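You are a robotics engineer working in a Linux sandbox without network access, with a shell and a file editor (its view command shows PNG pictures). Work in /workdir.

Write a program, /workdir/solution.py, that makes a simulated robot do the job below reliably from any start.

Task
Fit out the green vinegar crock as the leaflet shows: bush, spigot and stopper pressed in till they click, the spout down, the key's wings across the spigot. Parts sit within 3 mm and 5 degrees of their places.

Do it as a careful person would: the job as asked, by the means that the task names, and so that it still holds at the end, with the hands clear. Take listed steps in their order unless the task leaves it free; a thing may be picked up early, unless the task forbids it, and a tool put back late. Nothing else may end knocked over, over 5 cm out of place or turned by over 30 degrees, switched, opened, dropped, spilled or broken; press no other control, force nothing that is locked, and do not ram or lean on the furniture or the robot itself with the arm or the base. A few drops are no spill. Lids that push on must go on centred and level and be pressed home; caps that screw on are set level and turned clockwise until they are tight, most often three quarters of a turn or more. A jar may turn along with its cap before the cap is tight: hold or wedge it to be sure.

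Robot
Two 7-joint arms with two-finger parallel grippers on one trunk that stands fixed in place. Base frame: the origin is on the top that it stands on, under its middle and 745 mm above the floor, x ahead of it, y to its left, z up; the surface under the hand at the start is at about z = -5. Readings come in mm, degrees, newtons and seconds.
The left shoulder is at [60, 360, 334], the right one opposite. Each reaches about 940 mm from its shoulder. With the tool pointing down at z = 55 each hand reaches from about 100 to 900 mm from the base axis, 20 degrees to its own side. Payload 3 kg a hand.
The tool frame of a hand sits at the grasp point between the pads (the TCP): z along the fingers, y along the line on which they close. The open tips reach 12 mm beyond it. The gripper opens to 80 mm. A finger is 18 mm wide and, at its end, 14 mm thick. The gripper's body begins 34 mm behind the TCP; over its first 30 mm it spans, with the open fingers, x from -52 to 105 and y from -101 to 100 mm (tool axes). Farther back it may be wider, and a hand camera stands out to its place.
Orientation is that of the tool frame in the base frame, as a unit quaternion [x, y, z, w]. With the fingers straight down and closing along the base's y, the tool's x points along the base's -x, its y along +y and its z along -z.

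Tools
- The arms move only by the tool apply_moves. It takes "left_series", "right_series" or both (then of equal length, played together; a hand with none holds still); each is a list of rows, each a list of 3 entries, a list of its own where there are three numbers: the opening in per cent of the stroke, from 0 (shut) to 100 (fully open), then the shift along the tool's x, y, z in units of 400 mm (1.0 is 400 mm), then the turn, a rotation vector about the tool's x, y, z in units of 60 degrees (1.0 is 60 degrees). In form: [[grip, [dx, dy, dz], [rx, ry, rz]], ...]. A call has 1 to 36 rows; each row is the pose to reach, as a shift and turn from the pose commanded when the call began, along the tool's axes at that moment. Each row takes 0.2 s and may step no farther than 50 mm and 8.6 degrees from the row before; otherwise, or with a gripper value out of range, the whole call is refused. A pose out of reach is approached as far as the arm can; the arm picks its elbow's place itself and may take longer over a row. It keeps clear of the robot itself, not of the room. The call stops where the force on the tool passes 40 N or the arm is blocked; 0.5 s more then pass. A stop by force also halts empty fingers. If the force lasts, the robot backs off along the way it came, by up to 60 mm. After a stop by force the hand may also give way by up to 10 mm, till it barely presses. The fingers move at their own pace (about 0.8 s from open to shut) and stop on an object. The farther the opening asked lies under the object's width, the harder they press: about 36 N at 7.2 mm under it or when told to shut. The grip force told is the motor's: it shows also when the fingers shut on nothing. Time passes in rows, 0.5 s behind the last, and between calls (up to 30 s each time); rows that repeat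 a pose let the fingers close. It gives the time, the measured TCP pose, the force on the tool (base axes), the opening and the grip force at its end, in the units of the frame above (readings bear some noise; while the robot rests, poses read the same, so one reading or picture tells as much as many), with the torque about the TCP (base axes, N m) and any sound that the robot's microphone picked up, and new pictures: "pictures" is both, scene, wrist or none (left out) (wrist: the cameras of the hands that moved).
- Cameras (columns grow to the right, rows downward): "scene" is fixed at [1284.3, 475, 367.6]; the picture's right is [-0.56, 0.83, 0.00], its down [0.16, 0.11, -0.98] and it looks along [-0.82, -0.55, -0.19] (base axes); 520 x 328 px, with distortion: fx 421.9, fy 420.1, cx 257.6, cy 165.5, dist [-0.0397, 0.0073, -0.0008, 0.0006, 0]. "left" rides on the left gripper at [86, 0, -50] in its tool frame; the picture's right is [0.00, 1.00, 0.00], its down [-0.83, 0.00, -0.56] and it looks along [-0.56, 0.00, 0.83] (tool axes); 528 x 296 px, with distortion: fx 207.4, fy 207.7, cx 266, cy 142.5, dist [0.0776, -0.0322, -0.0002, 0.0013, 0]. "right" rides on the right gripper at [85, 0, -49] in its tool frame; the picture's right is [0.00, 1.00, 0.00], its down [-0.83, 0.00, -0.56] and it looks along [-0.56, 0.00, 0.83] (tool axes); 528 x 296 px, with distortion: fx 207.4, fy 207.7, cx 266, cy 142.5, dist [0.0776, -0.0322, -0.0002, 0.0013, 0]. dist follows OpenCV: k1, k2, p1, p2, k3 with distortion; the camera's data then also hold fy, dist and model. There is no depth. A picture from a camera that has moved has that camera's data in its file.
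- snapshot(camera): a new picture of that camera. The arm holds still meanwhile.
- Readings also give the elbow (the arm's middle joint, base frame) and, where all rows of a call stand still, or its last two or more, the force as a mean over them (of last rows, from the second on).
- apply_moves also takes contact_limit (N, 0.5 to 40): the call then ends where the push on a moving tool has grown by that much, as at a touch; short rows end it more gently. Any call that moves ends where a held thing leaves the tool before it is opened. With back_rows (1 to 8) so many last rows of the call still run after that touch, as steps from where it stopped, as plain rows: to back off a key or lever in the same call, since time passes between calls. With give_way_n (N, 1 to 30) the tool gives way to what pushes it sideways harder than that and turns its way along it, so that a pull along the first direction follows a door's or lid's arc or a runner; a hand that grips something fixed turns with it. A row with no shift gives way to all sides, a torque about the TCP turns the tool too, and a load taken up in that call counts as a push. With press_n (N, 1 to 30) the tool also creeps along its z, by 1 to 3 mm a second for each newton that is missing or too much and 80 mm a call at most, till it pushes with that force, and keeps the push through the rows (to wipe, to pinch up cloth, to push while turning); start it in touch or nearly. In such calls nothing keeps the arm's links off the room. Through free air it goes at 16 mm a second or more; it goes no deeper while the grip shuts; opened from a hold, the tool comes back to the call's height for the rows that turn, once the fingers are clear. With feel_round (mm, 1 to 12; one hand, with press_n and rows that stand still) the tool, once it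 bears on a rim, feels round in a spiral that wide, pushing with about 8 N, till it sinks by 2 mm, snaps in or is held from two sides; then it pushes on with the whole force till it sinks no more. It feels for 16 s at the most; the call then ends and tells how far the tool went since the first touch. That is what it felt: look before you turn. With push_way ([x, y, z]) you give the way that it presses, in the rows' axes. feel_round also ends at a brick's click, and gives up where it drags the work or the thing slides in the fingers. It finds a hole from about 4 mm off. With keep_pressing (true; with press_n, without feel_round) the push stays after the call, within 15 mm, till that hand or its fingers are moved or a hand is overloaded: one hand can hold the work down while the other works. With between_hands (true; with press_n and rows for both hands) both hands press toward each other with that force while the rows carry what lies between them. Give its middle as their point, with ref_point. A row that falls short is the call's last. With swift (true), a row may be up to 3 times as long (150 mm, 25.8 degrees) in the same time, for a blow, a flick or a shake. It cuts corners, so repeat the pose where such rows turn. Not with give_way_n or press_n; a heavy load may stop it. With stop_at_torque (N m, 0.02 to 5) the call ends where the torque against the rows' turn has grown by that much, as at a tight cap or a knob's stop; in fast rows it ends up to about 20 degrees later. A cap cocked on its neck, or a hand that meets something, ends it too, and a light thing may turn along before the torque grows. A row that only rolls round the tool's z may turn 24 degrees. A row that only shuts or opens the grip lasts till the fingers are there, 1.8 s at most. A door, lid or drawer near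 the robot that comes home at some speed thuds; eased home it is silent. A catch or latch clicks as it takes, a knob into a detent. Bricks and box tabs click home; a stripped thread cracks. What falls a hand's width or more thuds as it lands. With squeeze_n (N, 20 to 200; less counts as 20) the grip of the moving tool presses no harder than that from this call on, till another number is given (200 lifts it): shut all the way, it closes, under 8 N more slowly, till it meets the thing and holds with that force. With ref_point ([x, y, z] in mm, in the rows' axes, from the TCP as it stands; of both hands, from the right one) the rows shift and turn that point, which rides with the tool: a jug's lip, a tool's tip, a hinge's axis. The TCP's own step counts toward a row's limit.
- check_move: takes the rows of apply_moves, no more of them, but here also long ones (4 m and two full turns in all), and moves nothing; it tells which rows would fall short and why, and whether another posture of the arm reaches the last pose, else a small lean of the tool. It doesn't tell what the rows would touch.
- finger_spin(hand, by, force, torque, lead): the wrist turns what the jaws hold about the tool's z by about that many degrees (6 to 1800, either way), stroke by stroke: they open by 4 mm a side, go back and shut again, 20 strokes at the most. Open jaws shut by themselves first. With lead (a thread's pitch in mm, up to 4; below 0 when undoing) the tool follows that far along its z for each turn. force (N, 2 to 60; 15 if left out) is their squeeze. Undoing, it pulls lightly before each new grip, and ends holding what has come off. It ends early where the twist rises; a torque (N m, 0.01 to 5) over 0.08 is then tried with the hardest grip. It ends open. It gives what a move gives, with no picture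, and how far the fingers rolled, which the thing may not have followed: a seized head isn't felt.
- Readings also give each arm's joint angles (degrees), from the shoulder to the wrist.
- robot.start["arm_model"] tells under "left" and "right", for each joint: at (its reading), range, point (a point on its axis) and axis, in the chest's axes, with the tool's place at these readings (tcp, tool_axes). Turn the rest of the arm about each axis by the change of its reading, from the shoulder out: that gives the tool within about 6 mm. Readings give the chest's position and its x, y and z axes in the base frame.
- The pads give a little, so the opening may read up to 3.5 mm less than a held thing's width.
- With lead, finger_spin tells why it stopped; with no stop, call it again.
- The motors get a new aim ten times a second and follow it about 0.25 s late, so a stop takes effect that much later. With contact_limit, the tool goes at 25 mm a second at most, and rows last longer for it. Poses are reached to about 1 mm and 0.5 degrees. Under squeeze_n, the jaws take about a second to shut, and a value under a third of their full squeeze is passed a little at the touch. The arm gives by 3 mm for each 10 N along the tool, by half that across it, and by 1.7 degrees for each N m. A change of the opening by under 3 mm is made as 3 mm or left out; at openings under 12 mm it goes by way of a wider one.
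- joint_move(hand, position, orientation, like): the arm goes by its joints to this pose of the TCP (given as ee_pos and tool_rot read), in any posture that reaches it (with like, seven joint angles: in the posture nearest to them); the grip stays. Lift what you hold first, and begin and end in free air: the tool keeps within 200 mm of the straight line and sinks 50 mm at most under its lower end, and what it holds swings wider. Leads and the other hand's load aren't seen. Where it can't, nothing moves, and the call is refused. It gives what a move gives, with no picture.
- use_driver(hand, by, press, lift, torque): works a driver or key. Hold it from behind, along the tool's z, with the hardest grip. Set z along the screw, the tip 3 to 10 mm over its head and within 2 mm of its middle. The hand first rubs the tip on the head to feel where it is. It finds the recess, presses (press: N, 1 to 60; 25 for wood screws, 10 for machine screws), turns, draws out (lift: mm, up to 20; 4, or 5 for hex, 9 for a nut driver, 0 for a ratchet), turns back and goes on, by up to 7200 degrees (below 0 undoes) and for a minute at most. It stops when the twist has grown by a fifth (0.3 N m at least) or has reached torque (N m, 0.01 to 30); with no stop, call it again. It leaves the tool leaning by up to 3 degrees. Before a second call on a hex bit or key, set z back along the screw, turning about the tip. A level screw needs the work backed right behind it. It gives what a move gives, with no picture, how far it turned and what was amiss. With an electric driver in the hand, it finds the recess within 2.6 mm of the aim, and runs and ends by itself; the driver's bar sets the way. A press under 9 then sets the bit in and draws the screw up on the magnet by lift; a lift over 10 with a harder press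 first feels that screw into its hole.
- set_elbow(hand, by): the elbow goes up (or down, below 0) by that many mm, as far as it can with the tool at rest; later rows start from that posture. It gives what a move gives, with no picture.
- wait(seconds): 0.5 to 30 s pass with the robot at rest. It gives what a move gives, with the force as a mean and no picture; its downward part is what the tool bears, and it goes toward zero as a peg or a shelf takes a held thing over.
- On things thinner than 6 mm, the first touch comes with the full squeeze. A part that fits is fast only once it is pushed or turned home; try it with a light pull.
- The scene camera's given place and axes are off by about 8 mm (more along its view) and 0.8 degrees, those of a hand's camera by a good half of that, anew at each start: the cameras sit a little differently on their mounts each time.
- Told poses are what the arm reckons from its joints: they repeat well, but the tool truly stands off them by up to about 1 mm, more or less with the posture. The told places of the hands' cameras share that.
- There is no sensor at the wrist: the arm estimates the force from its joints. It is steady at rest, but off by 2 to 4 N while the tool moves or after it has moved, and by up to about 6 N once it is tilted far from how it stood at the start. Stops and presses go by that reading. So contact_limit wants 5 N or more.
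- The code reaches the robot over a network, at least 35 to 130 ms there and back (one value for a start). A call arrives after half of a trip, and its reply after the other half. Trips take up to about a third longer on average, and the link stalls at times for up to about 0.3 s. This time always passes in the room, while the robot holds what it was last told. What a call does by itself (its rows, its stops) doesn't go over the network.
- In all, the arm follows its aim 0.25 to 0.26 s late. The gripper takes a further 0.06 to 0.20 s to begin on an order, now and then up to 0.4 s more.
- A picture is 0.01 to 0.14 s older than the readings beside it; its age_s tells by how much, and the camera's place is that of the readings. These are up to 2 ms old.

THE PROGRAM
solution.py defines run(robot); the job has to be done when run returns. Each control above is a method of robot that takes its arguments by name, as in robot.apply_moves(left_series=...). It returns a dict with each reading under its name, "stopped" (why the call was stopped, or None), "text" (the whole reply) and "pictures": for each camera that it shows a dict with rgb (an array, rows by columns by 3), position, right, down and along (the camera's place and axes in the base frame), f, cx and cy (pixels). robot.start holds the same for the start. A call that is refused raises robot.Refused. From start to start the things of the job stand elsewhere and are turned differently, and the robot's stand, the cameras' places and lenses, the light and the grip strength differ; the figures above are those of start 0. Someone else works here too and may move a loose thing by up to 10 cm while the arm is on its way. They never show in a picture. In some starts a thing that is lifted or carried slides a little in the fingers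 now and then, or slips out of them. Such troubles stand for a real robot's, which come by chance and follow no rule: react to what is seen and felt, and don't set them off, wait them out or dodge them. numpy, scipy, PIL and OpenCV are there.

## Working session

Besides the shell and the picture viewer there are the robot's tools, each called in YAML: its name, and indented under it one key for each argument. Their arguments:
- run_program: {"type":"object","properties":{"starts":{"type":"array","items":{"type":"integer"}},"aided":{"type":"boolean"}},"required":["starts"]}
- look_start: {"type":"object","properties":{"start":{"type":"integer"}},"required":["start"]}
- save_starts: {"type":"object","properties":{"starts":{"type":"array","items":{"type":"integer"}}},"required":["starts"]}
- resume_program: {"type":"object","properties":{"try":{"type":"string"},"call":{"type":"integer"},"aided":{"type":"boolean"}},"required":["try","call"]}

Start 0 reads:
t: 0.0
left_ee_pos: [518.5, 316.0, 390.6]
left_tool_rot: [0.001, 1.0, 0.0, 0.0]
left_wrist_force: [0.0, 0.0, 0.0]
left_wrist_torque: [0.0, 0.0, 0.0]
left_gripper_width: 80.0
left_gripper_force: 0.1
left_joint angles: [4.8, -17.3, 0.6, 128.6, 0.2, 68.7, 5.3]
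left_elbow: [45.1, 359.9, 660.1]
right_ee_pos: [590.6, -146.0, 439.1]
right_tool_rot: [0.0, 1.0, 0.0, 0.0]
right_wrist_force: [0.0, 0.0, 0.0]
right_wrist_torque: [0.0, 0.0, 0.0]
right_gripper_width: 80.0
right_gripper_force: 0.0
right_joint angles: [17.5, 1.7, 4.5, 100.6, -0.1, 77.7, 22.1]
right_elbow: [144.9, -325.9, 647.9]
chest position: [-0.1, -0.1, 333.8]
chest axes: [[1.0, 0.0, 0.0], [0.0, 1.0, 0.0], [0.0, 0.0, 1.0]]
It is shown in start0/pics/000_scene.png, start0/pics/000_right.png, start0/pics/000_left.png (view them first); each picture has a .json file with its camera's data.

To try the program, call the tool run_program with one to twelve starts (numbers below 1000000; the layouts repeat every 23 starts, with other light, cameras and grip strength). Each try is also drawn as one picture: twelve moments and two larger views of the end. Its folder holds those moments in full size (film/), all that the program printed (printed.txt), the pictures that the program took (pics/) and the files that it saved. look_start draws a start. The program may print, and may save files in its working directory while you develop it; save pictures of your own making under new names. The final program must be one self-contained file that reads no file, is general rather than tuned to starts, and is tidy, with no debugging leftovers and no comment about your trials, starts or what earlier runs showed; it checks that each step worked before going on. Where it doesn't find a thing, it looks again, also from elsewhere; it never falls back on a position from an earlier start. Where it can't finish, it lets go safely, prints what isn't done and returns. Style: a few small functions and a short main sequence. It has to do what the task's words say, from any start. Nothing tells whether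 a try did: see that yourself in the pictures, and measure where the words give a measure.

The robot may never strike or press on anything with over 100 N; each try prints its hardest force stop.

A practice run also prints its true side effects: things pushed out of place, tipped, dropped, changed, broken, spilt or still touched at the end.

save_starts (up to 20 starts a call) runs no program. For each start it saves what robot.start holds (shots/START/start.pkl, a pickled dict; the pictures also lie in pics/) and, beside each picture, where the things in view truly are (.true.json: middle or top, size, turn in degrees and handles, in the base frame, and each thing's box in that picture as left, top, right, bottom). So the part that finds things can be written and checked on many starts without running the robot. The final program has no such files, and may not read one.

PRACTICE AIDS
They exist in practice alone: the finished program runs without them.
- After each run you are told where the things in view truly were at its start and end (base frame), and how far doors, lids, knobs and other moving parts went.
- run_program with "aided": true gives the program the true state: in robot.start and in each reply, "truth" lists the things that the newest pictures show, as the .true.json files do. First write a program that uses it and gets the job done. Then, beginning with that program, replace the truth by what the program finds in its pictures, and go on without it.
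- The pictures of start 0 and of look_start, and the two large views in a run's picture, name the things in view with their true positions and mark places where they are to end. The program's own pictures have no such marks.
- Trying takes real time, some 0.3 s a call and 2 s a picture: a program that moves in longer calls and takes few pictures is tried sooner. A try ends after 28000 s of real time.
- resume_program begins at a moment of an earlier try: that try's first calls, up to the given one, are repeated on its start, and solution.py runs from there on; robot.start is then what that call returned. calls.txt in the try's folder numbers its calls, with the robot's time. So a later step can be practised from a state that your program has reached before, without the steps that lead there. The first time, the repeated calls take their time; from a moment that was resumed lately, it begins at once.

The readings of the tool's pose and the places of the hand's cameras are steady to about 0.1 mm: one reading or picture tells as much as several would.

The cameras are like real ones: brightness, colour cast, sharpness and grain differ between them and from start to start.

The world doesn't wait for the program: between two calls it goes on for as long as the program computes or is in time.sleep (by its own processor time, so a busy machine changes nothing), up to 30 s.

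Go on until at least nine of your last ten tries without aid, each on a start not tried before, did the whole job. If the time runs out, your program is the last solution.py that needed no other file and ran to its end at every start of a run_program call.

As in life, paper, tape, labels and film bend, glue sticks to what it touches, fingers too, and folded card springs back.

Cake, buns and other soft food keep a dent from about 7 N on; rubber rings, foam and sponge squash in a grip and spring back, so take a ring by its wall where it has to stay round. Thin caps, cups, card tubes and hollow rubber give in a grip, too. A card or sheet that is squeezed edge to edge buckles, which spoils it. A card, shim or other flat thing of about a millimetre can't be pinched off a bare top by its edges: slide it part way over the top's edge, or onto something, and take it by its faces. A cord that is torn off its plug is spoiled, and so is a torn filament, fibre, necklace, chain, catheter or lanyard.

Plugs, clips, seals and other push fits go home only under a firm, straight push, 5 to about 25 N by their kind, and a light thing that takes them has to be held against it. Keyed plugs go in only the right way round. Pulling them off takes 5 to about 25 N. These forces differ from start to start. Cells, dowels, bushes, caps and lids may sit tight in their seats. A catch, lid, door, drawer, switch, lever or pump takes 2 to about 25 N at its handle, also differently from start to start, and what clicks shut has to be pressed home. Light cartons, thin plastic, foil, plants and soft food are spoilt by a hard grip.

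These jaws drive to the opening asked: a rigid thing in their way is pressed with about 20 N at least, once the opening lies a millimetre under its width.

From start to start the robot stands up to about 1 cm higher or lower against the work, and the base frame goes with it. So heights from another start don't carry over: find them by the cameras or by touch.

```bash
cd /workdir && ls -laR . | head -50 && cat start0/pics/*.json
```

```text
.:
total 16
drwxr-xr-x  4 agent agent 4096 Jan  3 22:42 .
drwxr-xr-x 22 root  root  4096 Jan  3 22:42 ..
drwxr-xr-x  2 agent agent 4096 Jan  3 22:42 pics
drwxr-xr-x  3 agent agent 4096 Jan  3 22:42 start0

./pics:
total 8
drwxr-xr-x 2 agent agent 4096 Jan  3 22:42 .
drwxr-xr-x 4 agent agent 4096 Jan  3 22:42 ..

./start0:
total 12
drwxr-xr-x 3 agent agent 4096 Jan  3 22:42 .
drwxr-xr-x 4 agent agent 4096 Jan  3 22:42 ..
drwxr-xr-x 2 agent agent 4096 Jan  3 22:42 pics

./start0/pics:
total 740
drwxr-xr-x 2 agent agent   4096 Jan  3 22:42 .
drwxr-xr-x 3 agent agent   4096 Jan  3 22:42 ..
-rw-r--r-- 1 agent agent    271 Jan  1  1970 000_left.json
-rw-r--r-- 1 agent agent 214268 Jan  1  1970 000_left.png
-rw-r--r-- 1 agent agent    274 Jan  1  1970 000_right.json
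-rw-r--r-- 1 agent agent 229879 Jan  1  1970 000_right.png
-rw-r--r-- 1 agent agent    273 Jan  1  1970 000_scene.json
-rw-r--r-- 1 agent agent 284167 Jan  1  1970 000_scene.png
{"position": [431.9, 316.5, 441.6], "right": [0.0008, 1.0, -0.0004], "down": [0.8272, -0.0004, 0.562], "along": [0.562, -0.0008, -0.8272], "f": 207.4, "cx": 266.0, "cy": 142.5, "fy": 207.7, "dist": [0.0776, -0.0322, -0.0002, 0.0013, 0], "model": "radial", "age_s": 0.047}{"position": [506.3, -147.2, 487.9], "right": [0.0006, 1.0, -0.0007], "down": [0.8272, -0.0001, 0.5621], "along": [0.5621, -0.0008, -0.8272], "f": 207.4, "cx": 266.0, "cy": 142.5, "fy": 207.7, "dist": [0.0776, -0.0322, -0.0002, 0.0013, 0], "model": "radial", "age_s": 0.054}{"position": [1284.3, 475.0, 367.6], "right": [-0.5571, 0.8304, 0.0], "down": [0.158, 0.106, -0.9817], "along": [-0.8153, -0.5469, -0.1903], "f": 421.9, "cx": 257.6, "cy": 165.5, "fy": 420.1, "dist": [-0.0397, 0.0073, -0.0008, 0.0006, 0], "model": "radial", "age_s": 0.046}
```

View /workdir/start0/pics/000_scene.png

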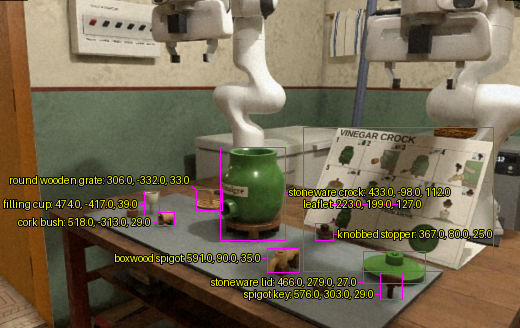

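View /workdir/start0/pics/000_right.png

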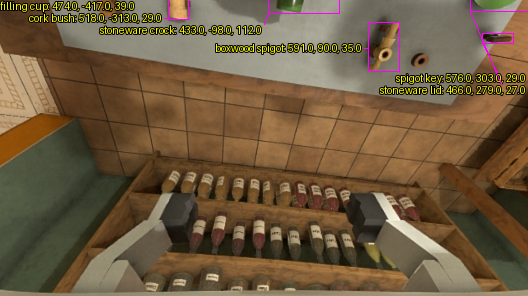

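View /workdir/start0/pics/000_left.png

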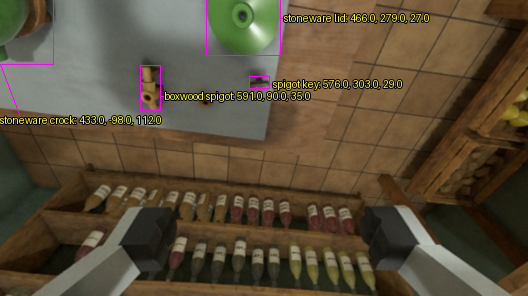

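save_starts:
  starts: [0,1,2,3,4,5,6,7,8,9,10,11,12,13,14,15,16,17,18,19]

```text
shots/0: start.pkl, pics/000_scene.true.json, pics/000_right.true.json, pics/000_left.true.json
shots/1: start.pkl, pics/000_scene.true.json, pics/000_right.true.json, pics/000_left.true.json
shots/2: start.pkl, pics/000_scene.true.json, pics/000_right.true.json, pics/000_left.true.json
shots/3: start.pkl, pics/000_scene.true.json, pics/000_right.true.json, pics/000_left.true.json
shots/4: start.pkl, pics/000_scene.true.json, pics/000_right.true.json, pics/000_left.true.json
shots/5: start.pkl, pics/000_scene.true.json, pics/000_right.true.json, pics/000_left.true.json
shots/6: start.pkl, pics/000_scene.true.json, pics/000_right.true.json, pics/000_left.true.json
shots/7: start.pkl, pics/000_scene.true.json, pics/000_right.true.json, pics/000_left.true.json
shots/8: start.pkl, pics/000_scene.true.json, pics/000_right.true.json, pics/000_left.true.json
shots/9: start.pkl, pics/000_scene.true.json, pics/000_right.true.json, pics/000_left.true.json
shots/10: start.pkl, pics/000_scene.true.json, pics/000_right.true.json, pics/000_left.true.json
shots/11: start.pkl, pics/000_scene.true.json, pics/000_right.true.json, pics/000_left.true.json
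shots/12: start.pkl, pics/000_scene.true.json, pics/000_right.true.json, pics/000_left.true.json
shots/13: start.pkl, pics/000_scene.true.json, pics/000_right.true.json, pics/000_left.true.json
shots/14: start.pkl, pics/000_scene.true.json, pics/000_right.true.json, pics/000_left.true.json
shots/15: start.pkl, pics/000_scene.true.json, pics/000_right.true.json, pics/000_left.true.json
shots/16: start.pkl, pics/000_scene.true.json, pics/000_right.true.json, pics/000_left.true.json
shots/17: start.pkl, pics/000_scene.true.json, pics/000_right.true.json, pics/000_left.true.json
shots/18: start.pkl, pics/000_scene.true.json, pics/000_right.true.json, pics/000_left.true.json
shots/19: start.pkl, pics/000_scene.true.json, pics/000_right.true.json, pics/000_left.true.json
```

look_start:
  start: 1

```text
t: 0.0
left_ee_pos: [536.1, 429.5, 385.2]
left_tool_rot: [0.0, 1.0, -0.001, 0.001]
left_wrist_force: [0.0, 0.0, 0.0]
left_wrist_torque: [0.0, 0.0, 0.0]
left_gripper_width: 80.0
left_gripper_force: 0.1
left_joint angles: [-8.5, -13.5, 0.1, 125.7, 0.1, 67.8, -8.4]
left_elbow: [66.0, 361.0, 660.9]
right_ee_pos: [595.5, -148.6, 336.8]
right_tool_rot: [0.0, 1.0, 0.0, 0.0]
right_wrist_force: [0.0, 0.0, 0.0]
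right_wrist_torque: [0.0, 0.0, 0.0]
right_gripper_width: 80.0
right_gripper_force: 0.1
right_joint angles: [16.1, 4.6, 5.6, 112.0, -0.5, 63.4, 21.9]
right_elbow: [161.0, -323.0, 642.1]
chest position: [-0.1, -0.0, 334.0]
chest axes: [[1.0, -0.0004, 0.0], [0.0004, 1.0, 0.0], [0.0, 0.0, 1.0]]
pictures: runs/002_start1/pics/000_scene.png, runs/002_start1/pics/000_right.png, runs/002_start1/pics/000_left.png
```

save_starts:
  starts: [20,21,22,23,24,25]

```text
shots/20: start.pkl, pics/000_scene.true.json, pics/000_right.true.json, pics/000_left.true.json
shots/21: start.pkl, pics/000_scene.true.json, pics/000_right.true.json, pics/000_left.true.json
shots/22: start.pkl, pics/000_scene.true.json, pics/000_right.true.json, pics/000_left.true.json
shots/23: start.pkl, pics/000_scene.true.json, pics/000_right.true.json, pics/000_left.true.json
shots/24: start.pkl, pics/000_scene.true.json, pics/000_right.true.json, pics/000_left.true.json
shots/25: start.pkl, pics/000_scene.true.json, pics/000_right.true.json, pics/000_left.true.json
```

```bash
cd /workdir && cat shots/0/pics/000_scene.true.json; echo; cat shots/0/pics/000_right.true.json; echo; python3 -c "
import pickle
d=pickle.load(open('shots/0/start.pkl','rb'))
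for k,v in d.items():
    if k!='pictures': print(k,':',v)
for k,v in d['pictures'].items(): print(k,{a:(b if a!='rgb' else b.shape) for a,b in v.items()})
"; nproc; free -g; python3 -V; pip list 2>/dev/null
```

```text
{"time_s": 0.0, "things": [{"name": "spigot key", "centre": [576.0, 303.0, 29.0], "size": [38.0, 16.0, 44.0], "yaw": 93.0, "tilt": 0, "foot_top_z": [7.0, 51.0], "box": [380, 273, 402, 299]}, {"name": "round wooden grate", "centre": [306.0, -332.0, 33.0], "size": [96.0, 96.0, 52.0], "yaw": 91.0, "tilt": 0, "foot_top_z": [7.0, 59.0], "box": [196, 189, 222, 210]}, {"name": "stoneware lid", "centre": [466.0, 279.0, 27.0], "size": [122.0, 122.0, 40.0], "yaw": -28.0, "tilt": 0, "foot_top_z": [7.0, 47.0], "box": [363, 251, 425, 283]}, {"name": "filling cup", "centre": [474.0, -417.0, 39.0], "size": [42.0, 42.0, 64.0], "yaw": -120.0, "tilt": 0, "foot_top_z": [7.0, 71.0], "box": [144, 191, 159, 215]}, {"name": "cork bush", "centre": [518.0, -313.0, 29.0], "size": [32.0, 32.0, 34.0], "yaw": 81.0, "tilt": 90, "foot_top_z": [12.0, 45.0], "box": [157, 212, 174, 225]}, {"name": "boxwood spigot", "centre": [591.0, 90.0, 35.0], "size": [25.0, 35.0, 93.0], "yaw": 81.0, "tilt": 90, "foot_top_z": [18.0, 53.0], "box": [267, 248, 299, 272]}, {"name": "knobbed stopper", "centre": [367.0, 80.0, 25.0], "size": [42.0, 42.0, 37.0], "yaw": 140.0, "tilt": 0, "foot_top_z": [7.0, 44.0], "box": [315, 223, 333, 240]}, {"name": "stoneware crock", "centre": [433.0, -98.0, 112.0], "size": [162.0, 210.0, 177.0], "yaw": 81.0, "tilt": 90, "foot_top_z": [7.0, 217.0], "box": [220, 147, 285, 240]}, {"name": "leaflet", "centre": [223.0, 199.0, 127.0], "size": [420.0, 193.0, 265.0], "yaw": 78.0, "tilt": 0, "foot_top_z": [-5.0, 260.0], "box": [303, 127, 493, 271]}]}
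{"time_s": 0.0, "things": [{"name": "spigot key", "centre": [576.0, 303.0, 29.0], "size": [38.0, 16.0, 44.0], "yaw": 93.0, "tilt": 0, "foot_top_z": [7.0, 51.0], "box": [482, 33, 513, 43]}, {"name": "round wooden grate", "centre": [306.0, -332.0, 33.0], "size": [96.0, 96.0, 52.0], "yaw": 91.0, "tilt": 0, "foot_top_z": [7.0, 59.0]}, {"name": "stoneware lid", "centre": [466.0, 279.0, 27.0], "size": [122.0, 122.0, 40.0], "yaw": -28.0, "tilt": 0, "foot_top_z": [7.0, 47.0], "box": [470, -18, 533, 11]}, {"name": "filling cup", "centre": [474.0, -417.0, 39.0], "size": [42.0, 42.0, 64.0], "yaw": -120.0, "tilt": 0, "foot_top_z": [7.0, 71.0], "box": [88, -17, 115, -10]}, {"name": "cork bush", "centre": [518.0, -313.0, 29.0], "size": [32.0, 32.0, 34.0], "yaw": 81.0, "tilt": 90, "foot_top_z": [12.0, 45.0], "box": [168, -6, 188, 19]}, {"name": "boxwood spigot", "centre": [591.0, 90.0, 35.0], "size": [25.0, 35.0, 93.0], "yaw": 81.0, "tilt": 90, "foot_top_z": [18.0, 53.0], "box": [368, 22, 399, 71]}, {"name": "knobbed stopper", "centre": [367.0, 80.0, 25.0], "size": [42.0, 42.0, 37.0], "yaw": 140.0, "tilt": 0, "foot_top_z": [7.0, 44.0]}, {"name": "stoneware crock", "centre": [433.0, -98.0, 112.0], "size": [162.0, 210.0, 177.0], "yaw": 81.0, "tilt": 90, "foot_top_z": [7.0, 217.0], "box": [268, -16, 339, 13]}, {"name": "leaflet", "centre": [223.0, 199.0, 127.0], "size": [420.0, 193.0, 265.0], "yaw": 78.0, "tilt": 0, "foot_top_z": [-5.0, 260.0]}]}
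stopped : None
text : t: 0.0
left_ee_pos: [518.5, 316.0, 390.6]
left_tool_rot: [0.001, 1.0, 0.0, 0.0]
left_wrist_force: [0.0, 0.0, 0.0]
left_wrist_torque: [0.0, 0.0, 0.0]
left_gripper_width: 80.0
left_gripper_force: 0.1
left_joint angles: [4.8, -17.3, 0.6, 128.6, 0.2, 68.7, 5.3]
left_elbow: [45.1, 359.9, 660.1]
right_ee_pos: [590.6, -146.0, 439.1]
right_tool_rot: [0.0, 1.0, 0.0, 0.0]
right_wrist_force: [0.0, 0.0, 0.0]
right_wrist_torque: [0.0, 0.0, 0.0]
right_gripper_width: 80.0
right_gripper_force: 0.0
right_joint angles: [17.5, 1.7, 4.5, 100.6, -0.1, 77.7, 22.1]
right_elbow: [144.9, -325.9, 647.9]
chest position: [-0.1, -0.1, 333.8]
chest axes: [[1.0, 0.0, 0.0], [0.0, 1.0, 0.0], [0.0, 0.0, 1.0]]
t : 0.0
left_ee_pos : [518.5, 316.0, 390.6]
left_tool_rot : [0.001, 1.0, 0.0, 0.0]
left_wrist_force : [0.0, 0.0, 0.0]
left_wrist_torque : [0.0, 0.0, 0.0]
left_gripper_width : 80.0
left_gripper_force : 0.1
left_joint angles : [4.8, -17.3, 0.6, 128.6, 0.2, 68.7, 5.3]
left_elbow : [45.1, 359.9, 660.1]
right_ee_pos : [590.6, -146.0, 439.1]
right_tool_rot : [0.0, 1.0, 0.0, 0.0]
right_wrist_force : [0.0, 0.0, 0.0]
right_wrist_torque : [0.0, 0.0, 0.0]
right_gripper_width : 80.0
right_gripper_force : 0.0
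right_joint angles : [17.5, 1.7, 4.5, 100.6, -0.1, 77.7, 22.1]
right_elbow : [144.9, -325.9, 647.9]
chest position : [-0.1, -0.1, 333.8]
chest axes : [[1.0, 0.0, 0.0], [0.0, 1.0, 0.0], [0.0, 0.0, 1.0]]
arm_model : {'left': {'at': [4.77, -17.3, 0.65, 128.62, 0.2, 68.67, 5.26], 'range': [[-164.0, 164.0], [-99.0, 99.0], [-164.0, 164.0], [6.0, 174.0], [-164.0, 164.0], [-33.0, 179.0], [-209.0, 119.0]], 'point': [[60.0, 360.0, 0.0], [60.0, 360.0, 0.0], [-33.7, 367.8, 301.7], [44.8, 360.3, 326.3], [430.8, 324.1, 263.5], [430.8, 324.1, 263.5], [518.4, 316.0, 156.5]], 'axis': [[0.0, 0.0, -1.0], [0.0832, 0.9965, 0.0], [0.2964, -0.0247, -0.9547], [0.0939, 0.9956, 0.0034], [-0.9275, 0.0863, 0.3636], [0.0926, 0.9957, 0.0001], [-0.0002, -0.0001, 1.0]], 'slides': [False, False, False, False, False, False, False], 'tcp': [518.4, 316.0, 56.5], 'tool_axes': [[-1.0, 0.0009, -0.0002], [0.0009, 1.0, 0.0001], [0.0002, 0.0001, -1.0]]}, 'right': {'at': [17.48, 1.66, 4.54, 100.65, -0.14, 77.7, 22.06], 'range': [[-164.0, 164.0], [-99.0, 99.0], [-164.0, 164.0], [6.0, 174.0], [-164.0, 164.0], [-33.0, 179.0], [-209.0, 119.0]], 'point': [[60.0, -360.0, 0.0], [60.0, -360.0, 0.0], [68.7, -357.3, 315.9], [145.2, -326.3, 313.5], [509.3, -179.1, 312.3], [509.3, -179.1, 312.3], [590.8, -146.0, 205.3]], 'axis': [[0.0, 0.0, 1.0], [-0.3004, 0.9538, 0.0], [0.0276, 0.0087, 0.9996], [-0.3749, 0.9271, 0.0023], [0.9056, 0.3668, -0.213], [-0.3754, 0.9269, -0.0001], [-0.0001, -0.0001, -1.0]], 'slides': [False, False, False, False, False, False, False], 'tcp': [590.8, -146.1, 105.3], 'tool_axes': [[-1.0, 0.0003, 0.0001], [0.0003, 1.0, -0.0001], [-0.0001, -0.0001, -1.0]]}}
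scene {'position': array([1284.3,  475. ,  367.6]), 'right': array([-0.5571,  0.8304,  0.    ]), 'down': array([ 0.158 ,  0.106 , -0.9817]), 'along': array([-0.8153, -0.5469, -0.1903]), 'f': 421.9, 'cx': 257.6, 'cy': 165.5, 'fy': 420.1, 'dist': array([-0.0397,  0.0073, -0.0008,  0.0006,  0.    ]), 'model': 'radial', 'age_s': 0.046, 'rgb': (328, 520, 3)}
right {'position': array([ 506.3, -147.2,  487.9]), 'right': array([ 6.e-04,  1.e+00, -7.e-04]), 'down': array([ 8.272e-01, -1.000e-04,  5.621e-01]), 'along': array([ 5.621e-01, -8.000e-04, -8.272e-01]), 'f': 207.4, 'cx': 266.0, 'cy': 142.5, 'fy': 207.7, 'dist': array([ 0.0776, -0.0322, -0.0002,  0.0013,  0.    ]), 'model': 'radial', 'age_s': 0.054, 'rgb': (296, 528, 3)}
left {'position': array([431.9, 316.5, 441.6]), 'right': array([ 8.e-04,  1.e+00, -4.e-04]), 'down': array([ 8.272e-01, -4.000e-04,  5.620e-01]), 'along': array([ 5.620e-01, -8.000e-04, -8.272e-01]), 'f': 207.4, 'cx': 266.0, 'cy': 142.5, 'fy': 207.7, 'dist': array([ 0.0776, -0.0322, -0.0002,  0.0013,  0.    ]), 'model': 'radial', 'age_s': 0.047, 'rgb': (296, 528, 3)}
2
               total        used        free      shared  buff/cache   available
Mem:               3           0           3           0           0           3
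Swap:              0           0           0
Python 3.13.15
```

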